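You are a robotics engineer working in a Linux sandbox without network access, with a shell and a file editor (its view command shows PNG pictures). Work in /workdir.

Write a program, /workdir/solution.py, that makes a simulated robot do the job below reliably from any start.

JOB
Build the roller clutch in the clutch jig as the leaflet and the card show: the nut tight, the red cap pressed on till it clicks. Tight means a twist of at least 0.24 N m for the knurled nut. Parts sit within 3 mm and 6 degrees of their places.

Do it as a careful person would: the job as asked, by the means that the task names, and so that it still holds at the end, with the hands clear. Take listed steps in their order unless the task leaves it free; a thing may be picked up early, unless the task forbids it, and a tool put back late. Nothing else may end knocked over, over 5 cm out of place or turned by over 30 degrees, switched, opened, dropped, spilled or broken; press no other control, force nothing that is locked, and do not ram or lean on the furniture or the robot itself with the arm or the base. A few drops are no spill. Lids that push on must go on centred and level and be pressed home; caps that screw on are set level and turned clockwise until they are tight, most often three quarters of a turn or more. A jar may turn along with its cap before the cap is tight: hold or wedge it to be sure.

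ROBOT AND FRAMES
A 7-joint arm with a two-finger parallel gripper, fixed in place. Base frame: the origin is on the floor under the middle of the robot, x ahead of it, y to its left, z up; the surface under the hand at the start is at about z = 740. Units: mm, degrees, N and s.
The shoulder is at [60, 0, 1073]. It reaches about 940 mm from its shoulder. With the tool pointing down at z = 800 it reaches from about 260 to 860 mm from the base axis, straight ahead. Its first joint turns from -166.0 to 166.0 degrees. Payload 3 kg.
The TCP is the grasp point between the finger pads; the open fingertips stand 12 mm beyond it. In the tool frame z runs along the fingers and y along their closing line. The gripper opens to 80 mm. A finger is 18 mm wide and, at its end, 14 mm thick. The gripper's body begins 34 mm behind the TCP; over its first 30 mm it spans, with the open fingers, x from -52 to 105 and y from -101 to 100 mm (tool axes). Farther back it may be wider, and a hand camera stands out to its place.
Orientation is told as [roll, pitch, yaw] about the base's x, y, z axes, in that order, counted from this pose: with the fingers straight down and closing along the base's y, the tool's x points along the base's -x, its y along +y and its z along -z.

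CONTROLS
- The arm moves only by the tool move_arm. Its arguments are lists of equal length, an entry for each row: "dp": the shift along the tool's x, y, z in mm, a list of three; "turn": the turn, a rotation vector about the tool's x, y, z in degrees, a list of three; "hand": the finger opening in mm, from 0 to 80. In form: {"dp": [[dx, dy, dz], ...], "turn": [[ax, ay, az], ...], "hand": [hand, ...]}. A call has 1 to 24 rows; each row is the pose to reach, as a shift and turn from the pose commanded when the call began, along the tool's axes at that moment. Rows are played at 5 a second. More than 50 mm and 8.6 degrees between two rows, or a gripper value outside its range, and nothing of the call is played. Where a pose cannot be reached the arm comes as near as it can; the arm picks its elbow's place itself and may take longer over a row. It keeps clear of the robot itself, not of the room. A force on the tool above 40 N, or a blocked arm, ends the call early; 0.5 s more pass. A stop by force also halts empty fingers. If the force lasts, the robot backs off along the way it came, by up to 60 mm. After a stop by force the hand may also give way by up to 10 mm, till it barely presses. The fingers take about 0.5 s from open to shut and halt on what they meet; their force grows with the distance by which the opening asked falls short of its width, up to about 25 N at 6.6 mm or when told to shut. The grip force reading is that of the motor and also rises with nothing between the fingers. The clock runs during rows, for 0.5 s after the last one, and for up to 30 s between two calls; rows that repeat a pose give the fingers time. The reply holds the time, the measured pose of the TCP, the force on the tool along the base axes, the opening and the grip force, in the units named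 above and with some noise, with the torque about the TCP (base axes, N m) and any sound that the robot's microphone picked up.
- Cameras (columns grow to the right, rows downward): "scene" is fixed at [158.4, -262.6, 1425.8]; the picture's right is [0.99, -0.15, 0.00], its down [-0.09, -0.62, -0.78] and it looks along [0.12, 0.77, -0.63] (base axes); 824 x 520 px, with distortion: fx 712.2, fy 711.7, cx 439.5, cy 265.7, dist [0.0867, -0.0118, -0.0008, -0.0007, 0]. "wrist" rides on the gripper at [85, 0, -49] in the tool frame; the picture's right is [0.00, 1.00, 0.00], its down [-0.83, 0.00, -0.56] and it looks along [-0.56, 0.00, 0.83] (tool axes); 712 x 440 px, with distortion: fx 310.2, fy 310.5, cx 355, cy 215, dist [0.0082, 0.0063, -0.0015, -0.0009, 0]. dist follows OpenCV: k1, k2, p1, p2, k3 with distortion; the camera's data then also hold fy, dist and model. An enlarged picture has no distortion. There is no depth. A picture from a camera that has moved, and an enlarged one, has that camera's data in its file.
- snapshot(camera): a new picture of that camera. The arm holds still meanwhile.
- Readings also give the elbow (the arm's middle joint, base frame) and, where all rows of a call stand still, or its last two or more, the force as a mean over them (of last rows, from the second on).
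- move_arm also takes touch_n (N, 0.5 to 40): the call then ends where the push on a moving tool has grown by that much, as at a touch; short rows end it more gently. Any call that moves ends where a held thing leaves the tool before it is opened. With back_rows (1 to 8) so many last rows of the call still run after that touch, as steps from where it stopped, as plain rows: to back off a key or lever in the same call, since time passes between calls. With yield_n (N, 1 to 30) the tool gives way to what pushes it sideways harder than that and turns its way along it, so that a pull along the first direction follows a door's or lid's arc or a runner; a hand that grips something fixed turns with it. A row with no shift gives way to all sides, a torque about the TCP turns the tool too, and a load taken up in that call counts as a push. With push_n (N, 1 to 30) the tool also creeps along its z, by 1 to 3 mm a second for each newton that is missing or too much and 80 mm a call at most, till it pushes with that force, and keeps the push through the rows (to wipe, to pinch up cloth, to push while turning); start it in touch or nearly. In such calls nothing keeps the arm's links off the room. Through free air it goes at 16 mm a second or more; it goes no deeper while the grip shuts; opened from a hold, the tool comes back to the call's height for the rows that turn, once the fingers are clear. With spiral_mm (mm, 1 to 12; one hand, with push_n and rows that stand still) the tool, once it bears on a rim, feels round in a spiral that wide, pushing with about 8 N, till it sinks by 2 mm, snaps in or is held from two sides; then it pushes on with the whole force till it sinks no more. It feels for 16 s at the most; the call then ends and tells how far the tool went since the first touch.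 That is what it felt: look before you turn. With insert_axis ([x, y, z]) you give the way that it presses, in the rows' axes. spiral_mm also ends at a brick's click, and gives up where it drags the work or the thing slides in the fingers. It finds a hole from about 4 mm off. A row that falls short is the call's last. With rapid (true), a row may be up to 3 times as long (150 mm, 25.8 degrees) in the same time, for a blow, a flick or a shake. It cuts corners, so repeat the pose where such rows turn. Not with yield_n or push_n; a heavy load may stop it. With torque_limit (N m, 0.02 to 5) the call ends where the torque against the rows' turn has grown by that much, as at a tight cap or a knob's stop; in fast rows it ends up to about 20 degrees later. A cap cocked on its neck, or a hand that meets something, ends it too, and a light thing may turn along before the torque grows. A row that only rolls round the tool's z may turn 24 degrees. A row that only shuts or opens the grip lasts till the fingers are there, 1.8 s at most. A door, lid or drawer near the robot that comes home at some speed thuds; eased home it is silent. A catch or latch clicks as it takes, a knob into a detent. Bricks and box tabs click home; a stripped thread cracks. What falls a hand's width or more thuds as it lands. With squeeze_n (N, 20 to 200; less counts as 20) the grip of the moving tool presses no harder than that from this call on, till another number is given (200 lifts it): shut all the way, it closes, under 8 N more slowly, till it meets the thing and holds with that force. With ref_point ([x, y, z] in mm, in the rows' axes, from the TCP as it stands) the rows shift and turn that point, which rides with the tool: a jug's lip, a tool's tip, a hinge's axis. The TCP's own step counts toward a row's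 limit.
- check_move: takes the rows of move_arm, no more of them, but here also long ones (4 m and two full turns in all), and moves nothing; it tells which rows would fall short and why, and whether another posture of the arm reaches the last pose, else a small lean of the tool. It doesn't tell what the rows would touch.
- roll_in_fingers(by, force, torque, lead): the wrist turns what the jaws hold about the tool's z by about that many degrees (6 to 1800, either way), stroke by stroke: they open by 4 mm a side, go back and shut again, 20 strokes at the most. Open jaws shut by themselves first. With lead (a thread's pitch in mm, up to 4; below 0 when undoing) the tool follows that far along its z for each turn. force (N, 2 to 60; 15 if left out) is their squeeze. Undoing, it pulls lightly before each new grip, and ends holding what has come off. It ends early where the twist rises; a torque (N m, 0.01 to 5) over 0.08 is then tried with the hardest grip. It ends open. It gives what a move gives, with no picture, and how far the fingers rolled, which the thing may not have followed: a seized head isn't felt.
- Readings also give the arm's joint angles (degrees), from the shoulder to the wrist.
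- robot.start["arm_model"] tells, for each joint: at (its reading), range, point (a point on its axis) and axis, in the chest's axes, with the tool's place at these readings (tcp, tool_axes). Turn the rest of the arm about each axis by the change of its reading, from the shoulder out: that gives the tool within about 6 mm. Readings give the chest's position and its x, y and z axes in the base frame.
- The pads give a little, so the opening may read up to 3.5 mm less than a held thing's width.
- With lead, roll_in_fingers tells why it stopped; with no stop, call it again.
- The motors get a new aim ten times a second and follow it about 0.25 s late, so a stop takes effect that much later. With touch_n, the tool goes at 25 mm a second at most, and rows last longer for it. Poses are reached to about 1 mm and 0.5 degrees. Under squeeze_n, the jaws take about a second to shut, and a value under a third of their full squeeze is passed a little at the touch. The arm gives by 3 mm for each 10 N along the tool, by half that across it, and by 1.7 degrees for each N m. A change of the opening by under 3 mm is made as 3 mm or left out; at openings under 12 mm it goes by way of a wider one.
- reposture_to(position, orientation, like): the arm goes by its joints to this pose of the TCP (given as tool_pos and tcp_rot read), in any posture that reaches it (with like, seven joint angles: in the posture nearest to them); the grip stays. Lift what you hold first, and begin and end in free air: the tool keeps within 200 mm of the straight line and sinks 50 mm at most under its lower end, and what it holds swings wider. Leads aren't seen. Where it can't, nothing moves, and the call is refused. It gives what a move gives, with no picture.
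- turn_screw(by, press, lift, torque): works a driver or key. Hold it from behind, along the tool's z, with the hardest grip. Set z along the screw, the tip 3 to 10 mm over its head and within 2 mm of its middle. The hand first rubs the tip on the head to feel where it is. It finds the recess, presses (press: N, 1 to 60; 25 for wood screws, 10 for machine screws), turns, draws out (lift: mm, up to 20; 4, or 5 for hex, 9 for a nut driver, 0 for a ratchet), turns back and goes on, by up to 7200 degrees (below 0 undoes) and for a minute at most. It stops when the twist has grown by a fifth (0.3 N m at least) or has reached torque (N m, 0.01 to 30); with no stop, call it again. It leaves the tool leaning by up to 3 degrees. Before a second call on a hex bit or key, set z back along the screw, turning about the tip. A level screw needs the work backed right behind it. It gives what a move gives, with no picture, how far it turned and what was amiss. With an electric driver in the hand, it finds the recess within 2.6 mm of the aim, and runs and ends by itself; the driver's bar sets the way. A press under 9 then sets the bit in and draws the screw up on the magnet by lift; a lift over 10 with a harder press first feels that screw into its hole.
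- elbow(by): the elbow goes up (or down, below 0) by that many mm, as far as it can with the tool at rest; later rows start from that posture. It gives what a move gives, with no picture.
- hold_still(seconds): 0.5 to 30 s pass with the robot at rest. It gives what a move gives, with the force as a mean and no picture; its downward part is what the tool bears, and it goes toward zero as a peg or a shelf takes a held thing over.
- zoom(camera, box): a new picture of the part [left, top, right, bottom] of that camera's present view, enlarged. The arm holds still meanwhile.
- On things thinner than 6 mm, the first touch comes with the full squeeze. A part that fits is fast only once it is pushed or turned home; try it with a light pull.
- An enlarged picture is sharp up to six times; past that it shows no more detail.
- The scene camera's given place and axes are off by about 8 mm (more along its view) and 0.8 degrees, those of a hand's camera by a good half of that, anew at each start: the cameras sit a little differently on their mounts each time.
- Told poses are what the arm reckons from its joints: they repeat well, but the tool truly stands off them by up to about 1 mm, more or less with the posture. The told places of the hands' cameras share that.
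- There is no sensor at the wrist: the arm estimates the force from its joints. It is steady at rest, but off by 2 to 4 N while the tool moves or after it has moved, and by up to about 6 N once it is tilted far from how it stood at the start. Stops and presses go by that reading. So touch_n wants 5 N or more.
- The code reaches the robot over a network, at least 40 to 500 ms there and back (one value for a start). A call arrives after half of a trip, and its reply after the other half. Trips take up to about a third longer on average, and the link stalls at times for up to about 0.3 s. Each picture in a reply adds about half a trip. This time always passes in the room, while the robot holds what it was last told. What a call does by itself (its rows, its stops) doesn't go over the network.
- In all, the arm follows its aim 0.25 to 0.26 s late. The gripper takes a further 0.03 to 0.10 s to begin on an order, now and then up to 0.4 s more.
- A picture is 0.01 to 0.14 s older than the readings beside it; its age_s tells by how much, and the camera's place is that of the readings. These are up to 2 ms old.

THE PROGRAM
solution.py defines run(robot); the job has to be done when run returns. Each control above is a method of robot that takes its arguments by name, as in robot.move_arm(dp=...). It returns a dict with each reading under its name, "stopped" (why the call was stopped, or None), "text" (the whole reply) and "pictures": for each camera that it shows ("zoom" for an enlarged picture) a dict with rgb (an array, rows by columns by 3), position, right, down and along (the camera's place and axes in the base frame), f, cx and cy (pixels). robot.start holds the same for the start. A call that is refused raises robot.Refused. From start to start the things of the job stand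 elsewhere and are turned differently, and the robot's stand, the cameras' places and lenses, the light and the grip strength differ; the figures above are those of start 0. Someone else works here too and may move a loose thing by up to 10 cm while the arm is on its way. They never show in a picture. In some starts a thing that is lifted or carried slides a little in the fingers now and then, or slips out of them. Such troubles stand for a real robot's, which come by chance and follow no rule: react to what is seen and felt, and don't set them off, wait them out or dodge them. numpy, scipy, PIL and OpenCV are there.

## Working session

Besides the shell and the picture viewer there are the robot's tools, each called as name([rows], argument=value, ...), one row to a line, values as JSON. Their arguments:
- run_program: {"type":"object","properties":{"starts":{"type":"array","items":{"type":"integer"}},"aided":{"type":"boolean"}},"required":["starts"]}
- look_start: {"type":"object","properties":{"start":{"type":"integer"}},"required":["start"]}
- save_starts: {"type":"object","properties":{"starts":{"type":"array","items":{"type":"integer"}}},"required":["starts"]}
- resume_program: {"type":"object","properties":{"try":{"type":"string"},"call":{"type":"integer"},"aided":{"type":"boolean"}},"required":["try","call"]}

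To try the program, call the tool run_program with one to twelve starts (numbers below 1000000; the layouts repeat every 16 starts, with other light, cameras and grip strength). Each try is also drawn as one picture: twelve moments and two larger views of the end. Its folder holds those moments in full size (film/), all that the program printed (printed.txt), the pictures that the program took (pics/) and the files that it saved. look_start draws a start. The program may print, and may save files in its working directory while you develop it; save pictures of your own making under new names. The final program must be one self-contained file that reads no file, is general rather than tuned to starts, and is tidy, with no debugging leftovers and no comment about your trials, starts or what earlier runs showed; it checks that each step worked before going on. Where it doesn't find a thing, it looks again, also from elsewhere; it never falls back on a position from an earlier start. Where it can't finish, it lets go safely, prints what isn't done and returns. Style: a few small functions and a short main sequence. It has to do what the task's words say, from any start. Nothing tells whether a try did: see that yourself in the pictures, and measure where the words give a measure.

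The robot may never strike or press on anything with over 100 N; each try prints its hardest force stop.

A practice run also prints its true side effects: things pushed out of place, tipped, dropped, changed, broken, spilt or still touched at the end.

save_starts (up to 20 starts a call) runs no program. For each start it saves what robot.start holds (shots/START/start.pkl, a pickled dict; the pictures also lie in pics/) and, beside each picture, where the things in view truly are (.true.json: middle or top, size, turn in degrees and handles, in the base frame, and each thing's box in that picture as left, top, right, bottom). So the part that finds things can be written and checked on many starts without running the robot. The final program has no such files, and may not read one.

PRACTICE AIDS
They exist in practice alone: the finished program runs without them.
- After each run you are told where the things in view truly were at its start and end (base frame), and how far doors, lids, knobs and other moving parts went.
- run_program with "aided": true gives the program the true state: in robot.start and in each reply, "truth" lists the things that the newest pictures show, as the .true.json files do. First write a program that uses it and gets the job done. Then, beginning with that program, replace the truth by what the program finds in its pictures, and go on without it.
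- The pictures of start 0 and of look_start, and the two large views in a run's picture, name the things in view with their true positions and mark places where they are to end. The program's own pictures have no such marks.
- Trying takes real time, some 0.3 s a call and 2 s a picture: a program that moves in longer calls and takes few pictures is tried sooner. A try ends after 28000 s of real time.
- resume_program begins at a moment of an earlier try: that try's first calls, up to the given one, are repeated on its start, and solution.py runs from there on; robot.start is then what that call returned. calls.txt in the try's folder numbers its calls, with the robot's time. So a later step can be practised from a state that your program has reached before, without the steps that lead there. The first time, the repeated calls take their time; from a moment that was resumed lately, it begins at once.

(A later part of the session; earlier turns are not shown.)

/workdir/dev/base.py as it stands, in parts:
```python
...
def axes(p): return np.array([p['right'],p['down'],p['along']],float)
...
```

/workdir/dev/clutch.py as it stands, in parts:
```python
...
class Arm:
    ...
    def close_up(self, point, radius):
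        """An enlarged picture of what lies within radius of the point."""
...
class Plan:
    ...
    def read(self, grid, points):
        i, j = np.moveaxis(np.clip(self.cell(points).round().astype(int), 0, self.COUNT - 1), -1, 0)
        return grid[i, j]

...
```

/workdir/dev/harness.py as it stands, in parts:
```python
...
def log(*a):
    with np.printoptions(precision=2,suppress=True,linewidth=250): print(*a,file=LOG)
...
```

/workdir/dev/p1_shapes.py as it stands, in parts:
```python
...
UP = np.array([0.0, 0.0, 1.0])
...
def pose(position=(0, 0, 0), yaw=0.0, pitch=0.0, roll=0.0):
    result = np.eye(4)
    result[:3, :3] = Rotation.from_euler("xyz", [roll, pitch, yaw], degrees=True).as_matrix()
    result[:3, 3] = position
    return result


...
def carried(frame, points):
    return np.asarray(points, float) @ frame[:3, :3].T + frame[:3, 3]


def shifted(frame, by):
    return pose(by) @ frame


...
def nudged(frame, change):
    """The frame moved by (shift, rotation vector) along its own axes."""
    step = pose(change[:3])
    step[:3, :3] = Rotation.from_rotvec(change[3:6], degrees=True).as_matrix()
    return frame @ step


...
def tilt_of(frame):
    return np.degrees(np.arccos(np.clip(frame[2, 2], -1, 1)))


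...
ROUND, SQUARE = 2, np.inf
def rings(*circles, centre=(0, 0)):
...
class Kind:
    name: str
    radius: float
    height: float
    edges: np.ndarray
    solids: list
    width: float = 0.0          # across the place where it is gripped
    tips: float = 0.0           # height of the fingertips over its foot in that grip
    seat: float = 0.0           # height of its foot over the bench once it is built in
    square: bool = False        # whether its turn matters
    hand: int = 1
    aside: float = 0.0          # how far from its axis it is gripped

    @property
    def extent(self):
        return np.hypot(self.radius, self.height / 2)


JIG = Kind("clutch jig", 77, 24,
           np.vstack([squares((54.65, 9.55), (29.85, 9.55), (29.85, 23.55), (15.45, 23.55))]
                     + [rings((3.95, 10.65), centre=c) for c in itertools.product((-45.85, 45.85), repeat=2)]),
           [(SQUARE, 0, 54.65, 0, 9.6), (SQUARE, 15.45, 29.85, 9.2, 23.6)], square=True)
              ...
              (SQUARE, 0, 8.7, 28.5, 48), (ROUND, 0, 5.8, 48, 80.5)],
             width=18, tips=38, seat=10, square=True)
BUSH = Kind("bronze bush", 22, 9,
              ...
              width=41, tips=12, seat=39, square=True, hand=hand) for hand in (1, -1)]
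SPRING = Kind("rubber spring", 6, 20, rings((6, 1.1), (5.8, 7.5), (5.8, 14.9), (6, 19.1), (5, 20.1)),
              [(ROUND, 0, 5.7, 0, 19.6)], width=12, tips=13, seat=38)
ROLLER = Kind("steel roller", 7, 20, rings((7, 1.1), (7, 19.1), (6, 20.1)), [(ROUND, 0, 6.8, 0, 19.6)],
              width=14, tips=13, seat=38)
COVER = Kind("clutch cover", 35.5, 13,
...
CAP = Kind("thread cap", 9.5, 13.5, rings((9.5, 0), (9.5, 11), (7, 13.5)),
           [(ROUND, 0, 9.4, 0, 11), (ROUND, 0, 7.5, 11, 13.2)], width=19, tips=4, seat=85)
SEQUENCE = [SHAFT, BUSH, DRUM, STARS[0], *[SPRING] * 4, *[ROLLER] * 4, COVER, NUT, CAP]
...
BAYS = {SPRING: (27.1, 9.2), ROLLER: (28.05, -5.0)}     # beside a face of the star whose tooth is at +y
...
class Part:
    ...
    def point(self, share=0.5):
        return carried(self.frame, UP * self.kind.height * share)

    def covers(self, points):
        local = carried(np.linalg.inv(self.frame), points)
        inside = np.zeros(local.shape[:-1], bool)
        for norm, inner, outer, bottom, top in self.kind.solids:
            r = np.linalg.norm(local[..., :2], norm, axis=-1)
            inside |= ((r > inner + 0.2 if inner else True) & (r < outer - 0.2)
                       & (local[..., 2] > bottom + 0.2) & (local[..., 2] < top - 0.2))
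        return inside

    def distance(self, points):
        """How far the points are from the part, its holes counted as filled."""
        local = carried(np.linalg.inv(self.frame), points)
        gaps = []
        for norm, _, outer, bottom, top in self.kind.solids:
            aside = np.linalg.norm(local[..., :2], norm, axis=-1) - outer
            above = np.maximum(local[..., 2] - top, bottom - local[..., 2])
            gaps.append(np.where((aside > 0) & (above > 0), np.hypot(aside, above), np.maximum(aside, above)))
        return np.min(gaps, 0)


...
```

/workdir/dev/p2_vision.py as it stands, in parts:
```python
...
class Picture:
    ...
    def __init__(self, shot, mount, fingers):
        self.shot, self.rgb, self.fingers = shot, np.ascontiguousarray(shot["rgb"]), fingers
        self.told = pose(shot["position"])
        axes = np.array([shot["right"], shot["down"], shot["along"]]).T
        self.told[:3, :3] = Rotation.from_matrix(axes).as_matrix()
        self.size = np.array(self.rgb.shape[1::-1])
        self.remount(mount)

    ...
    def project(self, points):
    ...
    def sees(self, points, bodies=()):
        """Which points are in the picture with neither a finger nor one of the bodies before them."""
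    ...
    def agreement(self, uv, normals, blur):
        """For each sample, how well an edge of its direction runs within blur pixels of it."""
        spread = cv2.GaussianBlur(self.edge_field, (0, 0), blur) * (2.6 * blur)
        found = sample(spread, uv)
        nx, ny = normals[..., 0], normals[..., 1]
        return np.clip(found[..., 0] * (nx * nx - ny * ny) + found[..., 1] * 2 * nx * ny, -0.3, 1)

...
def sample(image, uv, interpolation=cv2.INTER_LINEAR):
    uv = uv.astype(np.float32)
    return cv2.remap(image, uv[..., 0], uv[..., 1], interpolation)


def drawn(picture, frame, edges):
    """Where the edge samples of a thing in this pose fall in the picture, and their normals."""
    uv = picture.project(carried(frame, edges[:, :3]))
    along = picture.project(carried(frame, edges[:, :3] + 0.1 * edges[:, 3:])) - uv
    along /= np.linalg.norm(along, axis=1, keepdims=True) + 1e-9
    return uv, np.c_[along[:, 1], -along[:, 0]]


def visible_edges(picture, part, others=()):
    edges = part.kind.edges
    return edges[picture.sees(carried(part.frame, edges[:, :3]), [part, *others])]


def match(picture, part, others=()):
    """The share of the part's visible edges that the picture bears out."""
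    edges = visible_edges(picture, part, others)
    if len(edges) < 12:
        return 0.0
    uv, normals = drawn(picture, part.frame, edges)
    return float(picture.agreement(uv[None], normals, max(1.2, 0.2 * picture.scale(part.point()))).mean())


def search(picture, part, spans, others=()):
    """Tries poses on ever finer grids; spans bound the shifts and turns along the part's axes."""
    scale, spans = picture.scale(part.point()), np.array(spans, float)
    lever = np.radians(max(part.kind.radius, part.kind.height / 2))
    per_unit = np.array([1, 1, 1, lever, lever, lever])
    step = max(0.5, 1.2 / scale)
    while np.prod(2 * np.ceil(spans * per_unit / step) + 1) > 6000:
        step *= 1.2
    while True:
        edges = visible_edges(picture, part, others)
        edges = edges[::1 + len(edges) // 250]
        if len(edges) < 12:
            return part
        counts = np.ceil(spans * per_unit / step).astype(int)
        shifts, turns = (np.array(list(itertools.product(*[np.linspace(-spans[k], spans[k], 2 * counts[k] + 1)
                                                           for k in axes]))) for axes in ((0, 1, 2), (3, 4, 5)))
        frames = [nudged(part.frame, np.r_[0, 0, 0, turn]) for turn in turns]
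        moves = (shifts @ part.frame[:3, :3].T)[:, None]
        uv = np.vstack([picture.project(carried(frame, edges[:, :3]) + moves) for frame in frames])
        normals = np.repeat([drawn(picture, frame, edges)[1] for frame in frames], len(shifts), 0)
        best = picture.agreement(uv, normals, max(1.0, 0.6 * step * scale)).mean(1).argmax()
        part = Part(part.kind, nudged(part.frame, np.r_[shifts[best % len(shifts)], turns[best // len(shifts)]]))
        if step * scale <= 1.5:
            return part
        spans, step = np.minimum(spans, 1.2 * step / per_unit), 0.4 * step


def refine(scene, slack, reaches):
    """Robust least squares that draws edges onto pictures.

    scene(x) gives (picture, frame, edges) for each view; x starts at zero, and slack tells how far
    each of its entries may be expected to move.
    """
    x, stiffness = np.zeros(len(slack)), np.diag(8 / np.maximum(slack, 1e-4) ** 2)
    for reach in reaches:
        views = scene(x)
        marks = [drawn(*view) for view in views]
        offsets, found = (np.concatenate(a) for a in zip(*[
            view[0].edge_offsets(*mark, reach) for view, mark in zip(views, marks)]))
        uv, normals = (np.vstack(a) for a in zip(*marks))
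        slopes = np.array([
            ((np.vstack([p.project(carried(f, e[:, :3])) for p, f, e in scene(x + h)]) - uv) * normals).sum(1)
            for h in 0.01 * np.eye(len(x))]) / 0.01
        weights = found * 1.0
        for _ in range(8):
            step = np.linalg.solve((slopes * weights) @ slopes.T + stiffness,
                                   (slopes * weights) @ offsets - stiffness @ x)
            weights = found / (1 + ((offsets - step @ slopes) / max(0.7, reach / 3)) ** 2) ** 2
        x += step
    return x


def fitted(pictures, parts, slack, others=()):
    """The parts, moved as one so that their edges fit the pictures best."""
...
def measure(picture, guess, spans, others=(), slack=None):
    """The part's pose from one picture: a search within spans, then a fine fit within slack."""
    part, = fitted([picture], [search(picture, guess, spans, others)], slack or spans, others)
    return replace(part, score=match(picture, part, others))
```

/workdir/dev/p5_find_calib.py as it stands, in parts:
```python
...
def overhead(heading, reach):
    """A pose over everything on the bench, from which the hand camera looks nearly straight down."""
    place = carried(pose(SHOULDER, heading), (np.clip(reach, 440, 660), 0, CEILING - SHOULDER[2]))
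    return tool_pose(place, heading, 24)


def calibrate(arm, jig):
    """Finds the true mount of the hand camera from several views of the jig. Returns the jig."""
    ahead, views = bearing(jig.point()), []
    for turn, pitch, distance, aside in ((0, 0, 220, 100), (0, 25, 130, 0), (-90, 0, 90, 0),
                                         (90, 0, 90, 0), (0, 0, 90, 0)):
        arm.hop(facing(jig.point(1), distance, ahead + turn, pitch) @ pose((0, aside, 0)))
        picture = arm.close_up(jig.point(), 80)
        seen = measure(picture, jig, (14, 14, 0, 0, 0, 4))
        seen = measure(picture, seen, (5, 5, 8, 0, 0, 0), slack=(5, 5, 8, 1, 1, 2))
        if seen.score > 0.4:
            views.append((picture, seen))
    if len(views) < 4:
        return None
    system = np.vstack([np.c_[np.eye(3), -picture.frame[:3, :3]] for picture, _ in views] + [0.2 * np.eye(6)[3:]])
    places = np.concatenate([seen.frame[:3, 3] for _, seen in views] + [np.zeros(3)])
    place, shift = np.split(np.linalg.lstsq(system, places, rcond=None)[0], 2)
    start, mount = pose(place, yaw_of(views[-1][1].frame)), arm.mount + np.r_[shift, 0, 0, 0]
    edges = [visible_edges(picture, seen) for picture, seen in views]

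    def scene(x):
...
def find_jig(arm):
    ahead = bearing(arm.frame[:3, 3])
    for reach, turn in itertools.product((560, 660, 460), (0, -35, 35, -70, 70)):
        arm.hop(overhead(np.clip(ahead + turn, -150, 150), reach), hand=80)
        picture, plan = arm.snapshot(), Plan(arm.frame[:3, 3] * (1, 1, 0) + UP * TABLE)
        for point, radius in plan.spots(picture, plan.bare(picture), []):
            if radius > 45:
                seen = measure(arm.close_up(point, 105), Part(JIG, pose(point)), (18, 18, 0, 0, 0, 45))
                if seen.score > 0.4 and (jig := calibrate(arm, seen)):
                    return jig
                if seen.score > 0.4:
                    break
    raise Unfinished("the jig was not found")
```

```bash
cd /workdir/runs; grep -n -B4 -A3 "EVENT Dropped" 023_*/log.txt | grep -v measure | cut -c1-260; echo; grep -v measure 023_start10/log.txt | sed -n '/SURVEY/,+40p' | cut -c1-260
```

```text
023_start5/log.txt-237-  #89 check_move {'n': 9, 'd': [230.4, -156.7, -43.1], 'h': 0.0} every row is in reach
023_start5/log.txt-238-EASIEST [512.84 186.7  813.61] twist -7 lean 0 room [  3.61 140.   188.48] strain 0.1 cost 0.0
023_start5/log.txt-239-RELEASE (15, np.int64(0))
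023_start5/log.txt:241:EVENT Dropped the clutch drum slipped out of the fingers
023_start5/log.txt-242-  #91 t136.4 move_a {'n': 16, 'd': [0.8, -0.7, -232.4], 'h': 80.0} -> [528.3, 270.5, 1110.1] [0.4, 23.9, 30.0] F [0.5, 0.4, -1.2] Tz 0.0 op 80.0 0.1 j3 5.1  {'mean force': [0.55, 0.32, -1.01]}
023_start5/log.txt-243-  #92 snapshot {'camera': 'wrist'} 
023_start5/log.txt-244-  #93 zoom {'camera': 'wrist', 'box': [325, 200, 467, 287]} 
--
023_start6/log.txt-254-  #89 check_move {'n': 9, 'd': [18.0, 229.7, -39.2], 'h': 0.0} every row is in reach
023_start6/log.txt-255-EASIEST [410.88 571.81 816.9 ] twist 2 lean 24 room [  6.2   51.29 181.8 ] strain 0.0 cost 0.0
023_start6/log.txt-256-RELEASE (15, np.int64(0))
023_start6/log.txt:258:EVENT Dropped the clutch drum slipped out of the fingers
023_start6/log.txt-259-  #91 t160.5 move_a {'n': 20, 'd': [39.5, 57.8, -236.6], 'h': 80.0} -> [274.5, 697.5, 1110.2] [-0.3, 24.2, 141.2] F [-0.3, 0.1, -0.7] Tz 0.11 op 79.5 0.1 j3 -7.5  {'out of reach, approached as far as the arm can': 'row 19 (row 19: the ar
023_start6/log.txt-260-  #92 t161.9 move_a {'n': 12, 'd': [29.9, 50.3, 13.4], 'h': 80.0} -> [274.3, 690.8, 1109.1] [-0.5, 23.9, 135.6] F [0.2, -0.9, 0.0] Tz 0.17 op 79.5 0.0 j3 -9.4  {'out of reach, approached as far as the arm can': 'row 2 (row 2: the arm is 
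023_start6/log.txt-261-  #93 snapshot {'camera': 'wrist'} 
--
023_start9/log.txt-198-  #67 check_move {'n': 9, 'd': [-137.8, -38.7, -52.0], 'h': 0.0} every row is in reach
023_start9/log.txt-199-EASIEST [230.95 619.76 806.71] twist -30 lean 0 room [ 10.8  156.98 206.15] strain 0.6 cost 55.0
023_start9/log.txt-200-RELEASE (0, np.int64(11))
023_start9/log.txt:202:EVENT Dropped the bronze bush slipped out of the fingers
023_start9/log.txt-203-  #69 t105.1 move_a {'n': 16, 'd': [-0.2, -0.3, -247.3], 'h': 80.0} -> [163.2, 506.0, 1110.1] [-0.1, 24.3, 78.3] F [-0.2, 0.6, -1.5] Tz -0.08 op 79.8 0.0 j3 24.6  {'mean force': [-0.26, 0.25, -1.23]}
023_start9/log.txt-204-  #70 snapshot {'camera': 'wrist'} 
023_start9/log.txt-205-  #71 zoom {'camera': 'wrist', 'box': [290, 152, 431, 239]} 
--
023_start9/log.txt-530-  #217 check_move {'n': 9, 'd': [-80.7, 178.6, -61.3], 'h': 0.0} every row is in reach
023_start9/log.txt-531-EASIEST [214.01 643.14 825.33] twist 29 lean 0 room [ 11.3  114.4  162.35] strain 0.6 cost 65.0
023_start9/log.txt-532-RELEASE (330, np.int64(13))
023_start9/log.txt:534:EVENT Dropped the steel roller slipped out of the fingers
023_start9/log.txt-535-  #219 t317.3 move_a {'n': 16, 'd': [0.1, -0.0, -236.5], 'h': 80.0} -> [297.9, 525.8, 1110.4] [-0.3, 23.8, 65.4] F [-0.9, 0.4, -1.3] Tz -0.17 op 79.8 0.0 j3 19.6  {'mean force': [-1.05, 0.38, -1.12]}
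023_start9/log.txt-536-  #220 snapshot {'camera': 'wrist'} 
023_start9/log.txt-537-  #221 zoom {'camera': 'wrist', 'box': [317, 161, 435, 234]} 

SURVEY ['roller', 'shaft', 'spring', 'cover', 'roller', 'spring', 'spring', 'nut', 'bush', 'star', 'spring', 'cap', 'drum', 'roller', 'roller'] missing []
  #42 check_move {'n': 9, 'd': [-142.0, -152.9, 275.6], 'h': 80.0} every row is in reach
EASIEST [235.83 565.73 800.48] twist -24 lean 0 room [ 37.   174.   215.48] strain 0.5 cost 0.0
  #43 t68.1 move_a {'n': 16, 'd': [-111.5, -152.9, 207.1], 'h': 80.0} -> [236.3, 565.2, 875.0] [0.0, 0.0, 48.6] F [-1.5, -0.5, -0.9] Tz -0.17 op 80.0 0.0 j3 -4.7  
  #44 zoom {'camera': 'wrist', 'box': [182, 88, 530, 304]} 
SIGHT True clutch shaft [234.26 563.67 750.48] ypr [-39.51  -0.    -0.  ] s0.77 | T [234.0, 563.0, 780.0] y50.0 t0 z[740.0, 821.0]
  #45 t70.1 move_a {'n': 3, 'd': [2.6, -0.1, 57.0], 'h': 30.0} -> [234.3, 564.0, 818.3] [-0.1, 0.2, 50.5] F [-0.6, -0.1, -0.2] Tz -0.03 op 30.3 0.0 j3 -4.8  
  #46 zoom {'camera': 'wrist', 'box': [130, 137, 582, 417]} 
SIGHT True clutch shaft [234.17 563.2  750.48] ypr [-39.56  -0.    -0.  ] s0.77 | T [234.0, 563.0, 780.0] y50.0 t0 z[740.0, 821.0]
  #47 t72.3 move_a {'n': 4, 'd': [0.0, -0.1, 18.3], 'h': 30.0, 'touch_n': 8} -> [234.2, 564.1, 800.6] [-0.1, 0.2, 50.5] F [-0.8, 0.5, -0.3] Tz 0.04 op 30.3 0.0 j3 -4.5  
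  #48 t73.5 move_a {'n': 2, 'd': [0.0, 0.0, 0.0], 'h': 0.0} -> [234.5, 564.0, 801.9] [-0.1, 0.1, 50.0] F [1.0, -0.6, 2.9] Tz 0.05 op 11.4 20.7 j3 -4.6  {'mean force': [0.5, -0.5, 2.29]}
  #49 t74.8 move_a {'n': 2, 'd': [-0.0, 0.0, 0.0], 'h': 30.0} -> [234.3, 563.8, 800.6] [-0.1, 0.1, 50.0] F [-0.5, 0.3, -0.6] Tz -0.1 op 30.4 0.0 j3 -4.6  {'mean force': [-0.04, 0.0, 0.27]}
TAKE False clutch shaft [234.36 563.6  750.14] ypr [-39.8   0.   -0. ] s0.77 held None
  #50 t78.9 move_a {'n': 17, 'd': [0.9, -0.7, -308.1], 'h': 80.0} -> [234.1, 562.4, 1108.0] [0.3, 23.9, 73.1] F [0.3, 1.1, -0.2] Tz -0.07 op 79.6 0.0 j3 -5.0  {'mean force': [0.25, 0.95, -0.11]}
  #51 snapshot {'camera': 'wrist'} 
  #52 zoom {'camera': 'wrist', 'box': [279, 156, 426, 247]} 
IDENT [235.35 568.84 750.48] 22.1 clutch shaft [234.77 566.91 750.48] ypr [47.95  0.   -0.  ] s0.75 | T [234.0, 563.0, 780.0] y50.0 t0 z[740.0, 821.0]
  #53 check_move {'n': 9, 'd': [-128.7, -0.8, 279.3], 'h': 80.0} every row is in reach
EASIEST [234.77 566.91 800.48] twist -25 lean 0 room [ 38.08 173.95 216.22] strain 0.5 cost 0.0
  #54 t85.9 move_a {'n': 16, 'd': [-98.3, -0.4, 210.8], 'h': 80.0} -> [236.0, 567.1, 875.8] [-0.2, 0.0, 47.9] F [0.6, -0.4, -0.9] Tz -0.05 op 79.6 0.0 j3 -5.5  
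  #55 zoom {'camera': 'wrist', 'box': [183, 86, 531, 301]} 
SIGHT True clutch shaft [233.66 563.64 750.48] ypr [50.38  0.   -0.  ] s0.75 | T [234.0, 563.0, 780.0] y50.0 t0 z[740.0, 821.0]
  #56 t87.7 move_a {'n': 3, 'd': [3.7, -0.9, 57.2], 'h': 30.0} -> [234.4, 563.8, 818.8] [-0.2, 0.0, 50.2] F [-1.2, 0.7, 0.6] Tz -0.02 op 30.0 0.1 j3 -4.1  
  #57 zoom {'camera': 'wrist', 'box': [132, 136, 583, 415]} 
SIGHT True clutch shaft [233.51 563.46 750.48] ypr [50.57  0.   -0.  ] s0.75 | T [234.0, 563.0, 780.0] y50.0 t0 z[740.0, 821.0]
  #58 t90.0 move_a {'n': 4, 'd': [0.2, 0.2, 18.4], 'h': 30.0, 'touch_n': 8} -> [234.0, 563.9, 800.0] [0.0, -0.1, 50.6] F [-1.4, 0.3, -0.2] Tz -0.07 op 30.0 0.2 j3 -3.5  
  #59 t91.3 move_a {'n': 2, 'd': [0.0, 0.0, 0.0], 'h': 0.0} -> [234.4, 563.9, 801.7] [0.0, -0.2, 50.6] F [0.3, -0.5, 2.8] Tz -0.16 op 11.5 20.9 j3 -3.6  {'mean force': [-0.16, -0.55, 2.34]}
  #60 t92.6 move_a {'n': 2, 'd': [-0.0, -0.0, 0.0], 'h': 30.0} -> [234.2, 563.6, 800.0] [0.0, -0.2, 50.6] F [0.0, 0.0, -0.7] Tz -0.1 op 30.4 0.1 j3 -3.5  {'mean force': [-0.07, -0.12, 0.01]}
TAKE False clutch shaft [233.69 563.67 750.22] ypr [50.49  0.    0.  ] s0.75 held None
  #61 t96.7 move_a {'n': 17, 'd': [-0.8, 0.4, -310.0], 'h': 80.0} -> [233.7, 564.5, 1109.9] [0.1, 23.8, 72.9] F [-1.3, -0.3, -1.1] Tz -0.04 op 79.6 0.1 j3 -4.7  {'mean force': [-1.19, -0.47, -0.78]}
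  #62 snapshot {'camera': 'wrist'} 
  #63 zoom {'camera': 'wrist', 'box': [279, 154, 426, 245]} 
IDENT [235.35 568.84 750.48] 22.2 clutch shaft [234.64 566.54 750.48] ypr [-38.28  -0.    -0.  ] s0.74 | T [234.0, 563.0, 780.0] y51.0 t0 z[740.0, 821.0]
  #64 check_move {'n': 9, 'd': [-127.8, -0.4, 281.9], 'h': 80.0} every row is in reach
EASIEST [234.64 566.54 800.48] twist -21 lean 0 room [ 37.69 173.95 216.22] strain 0.4 cost 0.0
  #65 t103.0 move_a {'n': 16, 'd': [-97.4, -0.4, 213.3], 'h': 80.0} -> [234.6, 566.2, 875.8] [-0.1, 0.1, 51.9] F [0.4, 0.0, 0.5] Tz 0.0 op 79.6 0.1 j3 -5.4  
  #66 zoom {'camera': 'wrist', 'box': [182, 89, 529, 303]} 
SIGHT True clutch shaft [233.77 563.69 750.48] ypr [-39.  -0.  -0.] s0.74 | T [234.0, 563.0, 780.0] y51.0 t0 z[740.0, 821.0]
  #67 t105.0 move_a {'n': 3, 'd': [2.7, -1.0, 57.1], 'h': 30.0} -> [233.8, 562.6, 818.6] [-0.1, 0.3, 50.9] F [-0.6, -0.3, -0.7] Tz 0.07 op 29.7 0.0 j3 -4.5  
  #68 zoom {'camera': 'wrist', 'box': [134, 140, 582, 417]} 
SIGHT True clutch shaft [233.68 563.39 750.48] ypr [-39.31  -0.    -0.  ] s0.74 | T [234.0, 563.0, 780.0] y51.0 t0 z[740.0, 821.0]
```

View /workdir/runs/023_start5/film.png

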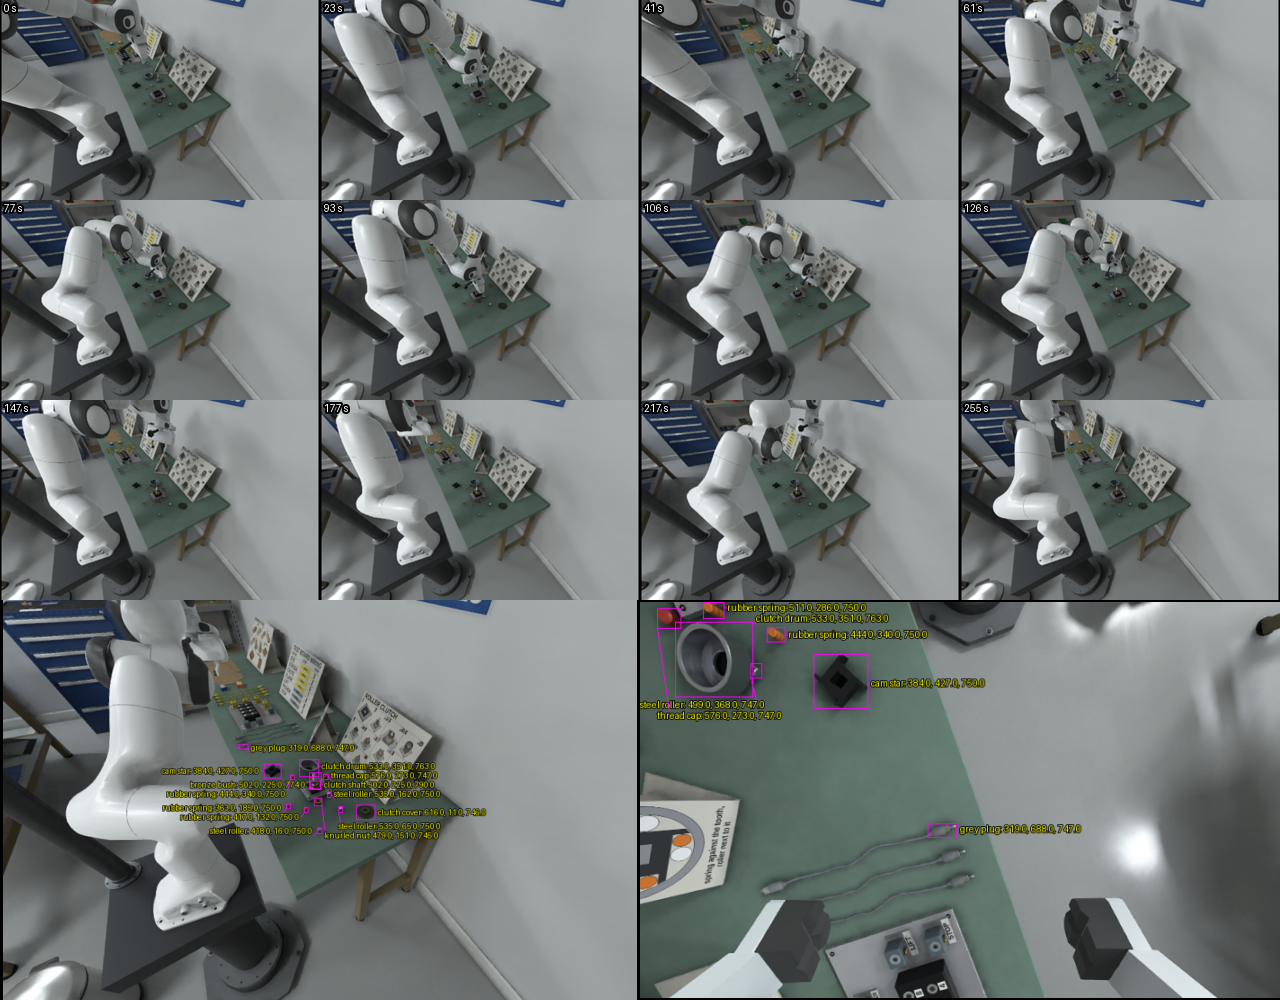

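```bash
cd /workdir/runs; sed -n '1,/^JIG/p' 023_start10/log.txt | cut -c1-200; grep -h "^JIG" 02[23]*/log.txt; for s in 5 6 9; do grep -B2 "EVENT Dropped" 023_start$s/log.txt | grep -B1 -A0 "#" | cut -c1-230;  grep -B9 "EVENT Dropped" 023_start$s/log.txt | grep TAKE; done
```

```text
  #1 t4.4 move_a {'n': 19, 'd': [-10.4, 60.4, -18.7], 'h': 80.0} -> [154.6, 551.4, 1109.9] [0.1, 24.1, 80.0] F [-0.2, -0.2, 0.6] Tz -0.13 op 80.0 0.1 j3 2.6  {'mean force': [-0.14, -0.15, 0.58]}
  #2 snapshot {'camera': 'wrist'} 
  #3 zoom {'camera': 'wrist', 'box': [102, 125, 334, 269]} 
      measure clutch jig [344.88 515.97 740.  ] ypr [45.44 -0.    0.  ] s0.43
  #4 t8.6 move_a {'n': 13, 'd': [-78.8, -99.0, 102.7], 'h': 80.0} -> [257.7, 564.8, 983.9] [0.0, -0.2, 61.4] F [-0.3, 0.6, -0.8] Tz -0.03 op 80.0 0.0 j3 -5.1  
  #5 zoom {'camera': 'wrist', 'box': [101, 28, 386, 204]} 
      measure clutch jig [340.06 512.11 740.  ] ypr [45.05 -0.   -0.  ] s0.31
      measure clutch jig [335.   509.25 751.32] ypr [45.06 -0.22 -0.3 ] s0.84
  #6 t12.7 move_a {'n': 13, 'd': [-54.4, -100.1, 102.2], 'h': 80.0} -> [371.0, 564.4, 881.7] [0.2, 24.9, 61.3] F [0.7, 1.5, 0.8] Tz -0.15 op 80.0 0.1 j3 -5.2  
  #7 zoom {'camera': 'wrist', 'box': [162, 49, 544, 285]} 
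      measure clutch jig [340.81 508.98 740.  ] ypr [48.69 -0.    0.  ] s0.20
      measure clutch jig [341.36 509.48 738.56] ypr [ 4.839e+01 -1.000e-02  2.100e-01] s0.21
  #8 t17.8 move_a {'n': 19, 'd': [38.1, -0.1, 48.4], 'h': 80.0} -> [345.0, 516.6, 853.9] [0.0, 0.0, -28.9] F [-0.8, 0.4, 0.3] Tz -0.01 op 80.0 0.1 j3 -22.1  
  #9 zoom {'camera': 'wrist', 'box': [124, 48, 582, 331]} 
      measure clutch jig [340.05 514.81 740.  ] ypr [45.26 -0.   -0.  ] s0.28
      measure clutch jig [332.1  517.75 750.1 ] ypr [45.05  0.27 -0.26] s0.85
  #10 t23.1 move_a {'n': 20, 'd': [-0.0, -0.1, -0.0], 'h': 80.0} -> [344.5, 516.6, 854.1] [-0.1, -0.1, 113.7] F [-0.1, 0.3, -0.6] Tz -0.02 op 80.0 0.1 j3 4.6  
  #11 t25.2 move_a {'n': 7, 'd': [0.0, 0.0, 0.0], 'h': 80.0} -> [345.0, 516.5, 854.3] [0.0, 0.1, 151.3] F [-1.0, -0.6, -0.4] Tz -0.03 op 80.0 0.1 j3 10.4  {'mean force': [-0.49, -0.48, -0.64]}
  #12 zoom {'camera': 'wrist', 'box': [127, 48, 584, 330]} 
      measure clutch jig [333.39 514.49 740.  ] ypr [45.17 -0.    0.  ] s0.26
      measure clutch jig [342.4  512.06 749.49] ypr [45.21 -0.17 -0.14] s0.80
  #13 t30.3 move_a {'n': 19, 'd': [0.0, 0.1, 0.0], 'h': 80.0} -> [344.7, 516.7, 854.2] [0.2, 0.0, 61.3] F [0.0, -0.5, -0.7] Tz 0.04 op 80.0 0.1 j3 -5.4  {'mean force': [-0.1, -0.72, -0.53]}
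  #14 zoom {'camera': 'wrist', 'box': [124, 47, 582, 330]} 
      measure clutch jig [336.8  518.46 740.  ] ypr [45.31 -0.    0.  ] s0.22
      measure clutch jig [334.41 509.66 750.27] ypr [45.07 -0.26 -0.34] s0.87
JIG clutch jig [337.35 514.84 750.48] ypr [45.12 -0.   -0.  ] s0.00 [-1.2   5.53  3.31  0.13  0.35  0.16]
JIG clutch jig [266.2  585.21 739.78] ypr [45.17 -0.   -0.  ] s0.00 [ 2.46 -4.41  5.54 -0.05 -0.29 -0.34]
JIG clutch jig [ 443.63 -337.77  740.63] ypr [44.86  0.   -0.  ] s0.00 [-1.8   2.4  12.64  0.53  0.77  0.23]
JIG clutch jig [551.31 125.3  740.46] ypr [ 0.05  0.   -0.  ] s0.00 [ 0.23  2.95  3.19 -0.04 -0.17 -0.44]
JIG clutch jig [443.51 549.64 740.93] ypr [-44.78  -0.    -0.  ] s0.00 [0.98 2.25 6.29 0.33 0.35 0.34]
JIG clutch jig [337.35 514.84 750.48] ypr [45.12 -0.   -0.  ] s0.00 [-1.2   5.53  3.31  0.13  0.35  0.16]
JIG clutch jig [501.95 224.71 740.4 ] ypr [-0.01  0.   -0.  ] s0.00 [ 4.26 -1.24  7.76  0.2   0.11  0.13]
JIG clutch jig [443.32 549.6  741.05] ypr [-44.73  -0.    -0.  ] s0.00 [0.49 2.44 6.09 0.38 0.47 0.35]
JIG clutch jig [552.17 125.33 740.75] ypr [ 0.19 -0.   -0.  ] s0.00 [-1.78  5.74  1.23  0.38 -0.05  0.03]
JIG clutch jig [501.91 124.67 741.11] ypr [ 0.23 -0.   -0.  ] s0.00 [-2.72 -1.9  -3.92 -0.27  0.22 -0.04]
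JIG clutch jig [231.48 620.22 739.45] ypr [-45.22  -0.     0.  ] s0.00 [ 0.22  1.33 -5.84  0.42 -0.33  0.25]
RELEASE (15, np.int64(0))
  #90 t132.4 move_a {'n': 13, 'd': [230.4, -156.7, -107.1], 'h': 0.0} -> [528.9, 272.6, 877.6] [0.3, -0.2, 24.4] F [0.7, -1.8, -1.1] Tz 0.08 op 0.0 17.0 j3 3.7 stopped in row 9: the held thing left the tool; the commanded pose is 
TAKE True clutch drum [537.16 488.27 740.47] ypr [-0. -0.  0.] s0.80 held clutch drum [-1.00e-02  3.93e+01  3.04e+01] ypr [180.   0. 180.] s0.00
RELEASE (15, np.int64(0))
  #90 t155.3 move_a {'n': 20, 'd': [43.9, 162.7, -97.7], 'h': 0.0} -> [295.6, 768.7, 878.0] [0.0, 24.2, -150.5] F [-1.1, -1.1, 0.5] Tz 0.16 op 0.0 30.0 j3 23.3 stopped in row 4: the held thing left the tool; the commanded pose is 
TAKE True clutch drum [279.12 806.39 740.92] ypr [-0. -0. -0.] s0.72 held clutch drum [ -9.96 -39.3   31.22] ypr [180.  24. 180.] s0.00
RELEASE (0, np.int64(11))
  #68 t101.2 move_a {'n': 13, 'd': [-137.8, -38.7, -108.0], 'h': 0.0} -> [163.2, 505.2, 862.6] [-0.1, 0.2, 73.0] F [-1.9, 0.7, 0.8] Tz -0.23 op 0.0 19.8 j3 19.6 stopped in row 4: the held thing left the tool; the commanded pose is
--
RELEASE (330, np.int64(13))
  #218 t313.4 move_a {'n': 13, 'd': [-80.7, 178.6, -79.5], 'h': 0.0} -> [298.4, 525.6, 873.8] [-0.2, 0.2, 71.6] F [0.5, -0.8, -0.4] Tz 0.04 op 0.0 19.6 j3 15.8 stopped in row 6: the held thing left the tool; the commanded pose is 
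TAKE True bronze bush [157.86 496.65 738.75] ypr [-0.  0. -0.] s0.78 held bronze bush [-0.36  0.   16.74] ypr [180.   0. 180.] s0.00
TAKE True steel roller [328.3  483.99 739.02] ypr [ 0. -0.  0.] s0.71 held steel roller [-0.26  0.   25.18] ypr [-180.    0. -180.] s0.00
```

```bash
cd /workdir/dev
cp -r /workdir/dev /workdir/dev_bak1; python3 - <<'E'
def sub(f,a,b,n=1):
    s=open(f).read(); assert s.count(a)>=1,(f,a); open(f,'w').write(s.replace(a,b,n))
# shapes
sub('p1_shapes.py','''    aside: float = 0.0          # how far from its axis it is gripped
''','''    aside: float = 0.0          # how far from its axis it is gripped
    neck: tuple = ()            # height and width of the place where it is gripped if it has toppled
''')
sub('p1_shapes.py','width=18, tips=38, seat=10, square=True)','width=18, tips=38, seat=10, square=True, neck=(60, 12))')
sub('p1_shapes.py','''rings((6, 1.1), (5.8, 7.5), (5.8, 14.9), (6, 19.1), (5, 20.1)),
              [(ROUND, 0, 5.7, 0, 19.6)], width=12, tips=13, seat=38)''','''rings((5, 0), (6, 1.1), (5.8, 7.5), (5.8, 14.9), (6, 19.1), (5, 20.1)),
              [(ROUND, 0, 5.75, 0, 19.6)], width=12, tips=13, seat=38, neck=(16, 12))''')
sub('p1_shapes.py','''rings((7, 1.1), (7, 19.1), (6, 20.1)), [(ROUND, 0, 6.8, 0, 19.6)],
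              width=14, tips=13, seat=38)''','''rings((6, 0), (7, 1.1), (7, 19.1), (6, 20.1)),
              [(ROUND, 0, 6.8, 0, 19.6)], width=14, tips=13, seat=38, neck=(16, 14))''')
sub('p1_shapes.py','width=19, tips=4, seat=85)','width=19, tips=4, seat=85, neck=(10, 19))')
sub('p1_shapes.py','''        """How far the points are from the part, its holes counted as filled."""
        local = carried(np.linalg.inv(self.frame), points)
        gaps = []
        for norm, _, outer, bottom, top in self.kind.solids:
            aside = np.linalg.norm(local[..., :2], norm, axis=-1) - outer
''','''        """How far the points are from the part (below 0 inside it)."""
        local = carried(np.linalg.inv(self.frame), points)
        gaps = []
        for norm, inner, outer, bottom, top in self.kind.solids:
            r = np.linalg.norm(local[..., :2], norm, axis=-1)
            aside = np.maximum(r - outer, inner - r) if inner else r - outer
''')
sub('p1_shapes.py','''    def covers(self, points):
        local = carried(np.linalg.inv(self.frame), points)
        inside''','''    def outline(self):
        return carried(self.frame, self.kind.edges[:, :3])

    def turned(self, turn):
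        """The part turned about its middle by a rotation vector along its own axes."""
        middle = pose(UP * self.kind.height / 2)
        return Part(self.kind, nudged(self.frame @ middle, np.r_[0, 0, 0, turn]) @ np.linalg.inv(middle))

    def covers(self, points):
        local = carried(np.linalg.inv(self.frame), points)
        inside''')
# vision
sub('p2_vision.py','''        self.size = np.array(self.rgb.shape[1::-1])
''','''        self.size, self.spread = np.array(self.rgb.shape[1::-1]), {}
''')
sub('p2_vision.py','''        spread = cv2.GaussianBlur(self.edge_field, (0, 0), blur) * (2.6 * blur)
        found = sample(spread, uv)
''','''        blur = 1.1 ** round(np.log(blur) / np.log(1.1))
        if blur not in self.spread:
            self.spread[blur] = cv2.GaussianBlur(self.edge_field, (0, 0), blur) * np.float32(2.6 * blur)
        found = sample(self.spread[blur], uv)
''')
s=open('p2_vision.py').read()
a=s.index("def visible_edges("); b=s.index("def match(")
s=s[:a]+'''def flanks(picture, part):
    """The lines along which the camera's rays graze the part's round sides."""
    x, y, _ = carried(np.linalg.inv(part.frame), picture.eye)
    samples = [np.zeros((0, 6))]
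    for (norm, inner, outer, bottom, top), side in itertools.product(part.kind.solids, (1, -1)):
        if norm == ROUND and inner < outer < np.hypot(x, y):
            a, r = np.arctan2(y, x) + side * np.arccos(outer / np.hypot(x, y)), outer + 0.2
            samples += [[(r * np.cos(a), r * np.sin(a), z, 0, 0, 1)] for z in np.arange(bottom + 1.5, top - 1, 0.7)]
    return np.vstack(samples)


def visible_edges(picture, part, others=(), most=10000):
    edges = part.kind.edges
    if tilt_of(part.frame) > 30:
        edges = np.vstack([edges, flanks(picture, part)])
    edges = edges[::1 + len(edges) // most]
    return edges[picture.sees(carried(part.frame, edges[:, :3]), [part, *others])]


'''+s[b:]
a=s.index("def search("); b=s.index("def refine(")
s=s[:a]+'''def search(pictures, part, spans, others=()):
    """Tries poses on ever finer grids; spans bound the shifts and turns along the part's axes."""
    scale, spans = pictures[0].scale(part.point()), np.array(spans, float)
    lever = np.radians(max(part.kind.radius, part.kind.height / 2))
    per_unit = np.array([1, 1, 1, lever, lever, lever])
    step = max(0.5, 1.2 / scale)
    while np.prod(2 * np.ceil(spans * per_unit / step) + 1) > 6000 / len(pictures):
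        step *= 1.2
    while True:
        counts = np.ceil(spans * per_unit / step).astype(int)
        shifts, turns = (np.array(list(itertools.product(*[np.linspace(-spans[k], spans[k], 2 * counts[k] + 1)
                                                           for k in axes]))) for axes in ((0, 1, 2), (3, 4, 5)))
        frames, moves = [part.turned(turn).frame for turn in turns], shifts @ part.frame[:3, :3].T
        merit = np.zeros(len(frames) * len(moves))
        for picture in pictures:
            edges = visible_edges(picture, part, others, 400 // len(pictures))
            if len(edges) >= 12:
                uv = np.vstack([picture.project(carried(frame, edges[:, :3]) + moves[:, None]) for frame in frames])
                normals = np.repeat([drawn(picture, frame, edges)[1] for frame in frames], len(moves), 0)
                merit += picture.agreement(uv, normals, max(1.0, 0.6 * step * scale)).mean(1)
        if not merit.any():
            return part
        turn, move = divmod(merit.argmax(), len(moves))
        part = Part(part.kind, shifted(frames[turn], moves[move]))
        if step * scale <= 1.5:
            return part
        spans, step = np.minimum(spans, 1.2 * step / per_unit), (0.4 if spans.astype(bool).sum() < 5 else 0.6) * step


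'''+s[b:]
s=s.replace("search(picture, guess, spans, others)","search([picture], guess, spans, others)")
s+='''

def attitudes(kind):
    """Rotations, some 15 degrees apart, in which a fallen part may come to lie."""
    for tilt in range(0, 61 if kind in STARS else 91 if kind in BAYS else 181, 15):
        for heading in np.linspace(0, 360, max(1, round(24 * np.sin(np.radians(tilt)))), endpoint=False):
            for spin in range(0, 90, 18 if kind in STARS else 45 if kind.square else 90):
                yield pose(yaw=heading, pitch=tilt) @ pose((0, 0, -kind.height / 2), spin)


def likely_poses(picture, kind, point, span, heights):
    """The poses, the best first, in which a part within span of the point would match this picture."""
    scale, blur = picture.scale(point), 0.6 + 0.06 * kind.extent
    steps = np.arange(-span, span + 0.1, 1.3 * blur)
    shifts, found = scale * np.array(list(itertools.product(steps, steps))), []
    for attitude, height in itertools.product(attitudes(kind), heights):
        ray = (point - picture.eye) * (1 + height / (point - picture.eye)[2])
        part = Part(kind, shifted(attitude, picture.eye + ray))
        edges = visible_edges(picture, part, most=150)
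        if len(edges) >= 12:
            uv, normals = drawn(picture, part.frame, edges)
            merit = picture.agreement(uv + shifts[:, None], normals, blur * scale).mean(1)
            aside = picture.frame[:3, :2] @ shifts[merit.argmax()] / picture.scale(part.point())
            turn = np.eye(4)
            turn[:3, :3] = Rotation.align_vectors([ray + aside], [ray])[0].as_matrix()
            frame = shifted(turn @ shifted(part.frame, -part.point()), part.point() + aside)
            found.append(Part(kind, frame, merit.max()))
    return sorted(found, key=lambda part: -part.score)


def triangulated(pictures, part, others):
    """The part, so far placed by the first picture alone, fitted to all of them."""
    ray = (part.point() - pictures[0].eye) / np.linalg.norm(part.point() - pictures[0].eye)
    moves, blur = np.arange(-40, 41)[:, None] * ray, 0.8 + 0.06 * part.kind.extent
    merit = np.zeros(len(moves))
    for picture in pictures:
        edges = visible_edges(picture, part, most=300)
        if len(edges) >= 12:
            merit += picture.agreement(picture.project(carried(part.frame, edges[:, :3]) + moves[:, None]),
                                       drawn(picture, part.frame, edges)[1], blur * picture.scale(part.point())).mean(1)
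    part, spans = Part(part.kind, shifted(part.frame, moves[merit.argmax()])), (*[1.5 * blur] * 3, 10, 10, 15 * part.kind.square)
    part, = fitted(pictures, [search(pictures, part, spans, others)], spans, others)
    return replace(part, score=np.mean(sorted(match(picture, part, others) for picture in pictures)[1:]))
'''
open('p2_vision.py','w').write(s)
# calibration
sub('p5_find_calib.py','''((0, 0, 220, 100), (0, 25, 130, 0), (-90, 0, 90, 0),
                                         (90, 0, 90, 0), (0, 0, 90, 0)):''','''((0, 0, 220, 100), (0, 25, 130, 0), (-90, 0, 90, 0),
                                         (90, 25, 130, 0), (90, 0, 90, 0), (0, 0, 90, 0)):''')
sub('p5_find_calib.py','''        seen = measure(picture, jig, (14, 14, 0, 0, 0, 4))
        seen = measure(picture, seen, (5, 5, 8, 0, 0, 0), slack=(5, 5, 8, 1, 1, 2))
''','''        seen = best(measure(picture, Part(JIG, shifted(jig.frame, UP * dz)), (16, 16, 0, 0, 0, 4)) for dz in (-10, 0, 10))
        seen = measure(picture, seen, (5, 5, 8, 0, 0, 0), slack=(5, 5, 8, 1, 1, 2))
''')
sub('p5_find_calib.py','if len(views) < 4:','if len(views) < 5:')
sub('p5_find_calib.py','''                seen = measure(arm.close_up(point, 105), Part(JIG, pose(point)), (18, 18, 0, 0, 0, 45))
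''','''                view = arm.close_up(point, 105)
                seen = best(measure(view, Part(JIG, pose(point + UP * dz)), (18, 18, 0, 0, 0, 45)) for dz in (-10, 0, 10))
''')
sub('p5_find_calib.py','np.clip(reach, 440, 660)','np.clip(reach, 440, 645)')
sub('p2_vision.py','''def attitudes(kind):''','''def best(parts):
    return max(parts, key=lambda part: part.score, default=None)


def attitudes(kind):''')
E
grep -n "best" p[0-9]_*.py | grep -v "def best_\|best_hold\|best_release"
```

```text
p2_vision.py:60:        best = (gx * gx + gy * gy).argmax(2)[..., None]
p2_vision.py:61:        gx, gy = (np.take_along_axis(g, best, 2)[..., 0] for g in (gx, gy))
p2_vision.py:85:        best = np.arange(len(uv)), merit.argmax(1)
p2_vision.py:86:        bend = np.minimum(before[best] - 2 * here[best] + after[best], -1e-6)
p2_vision.py:87:        return way[best[1]] + np.clip(0.25 * (before[best] - after[best]) / bend, -0.5, 0.5), merit[best] > 0
p2_vision.py:186:    """The parts, moved as one so that their edges fit the pictures best."""
p2_vision.py:208:def best(parts):
p2_vision.py:221:    """The poses, the best first, in which a part within span of the point would match this picture."""
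p5_find_calib.py:23:        seen = best(measure(picture, Part(JIG, shifted(jig.frame, UP * dz)), (16, 16, 0, 0, 0, 4)) for dz in (-10, 0, 10))
p5_find_calib.py:57:                seen = best(measure(view, Part(JIG, pose(point + UP * dz)), (18, 18, 0, 0, 0, 45)) for dz in (-10, 0, 10))
p6_bench.py:72:        best = max((measure(picture, Part(kind, pose(point + 0.6 * min(kind.height, 20) * slant)),
p6_bench.py:75:        if best.score > 0.45 and all(other.distance(best.point()) > 0 for other in self.others()):
p6_bench.py:76:            self.loose.append(best)
p7_job.py:87:    best = bench.easiest(frames, 5.0 * np.array(drops), points)
p7_job.py:88:    return turns[best], drops[best]
```

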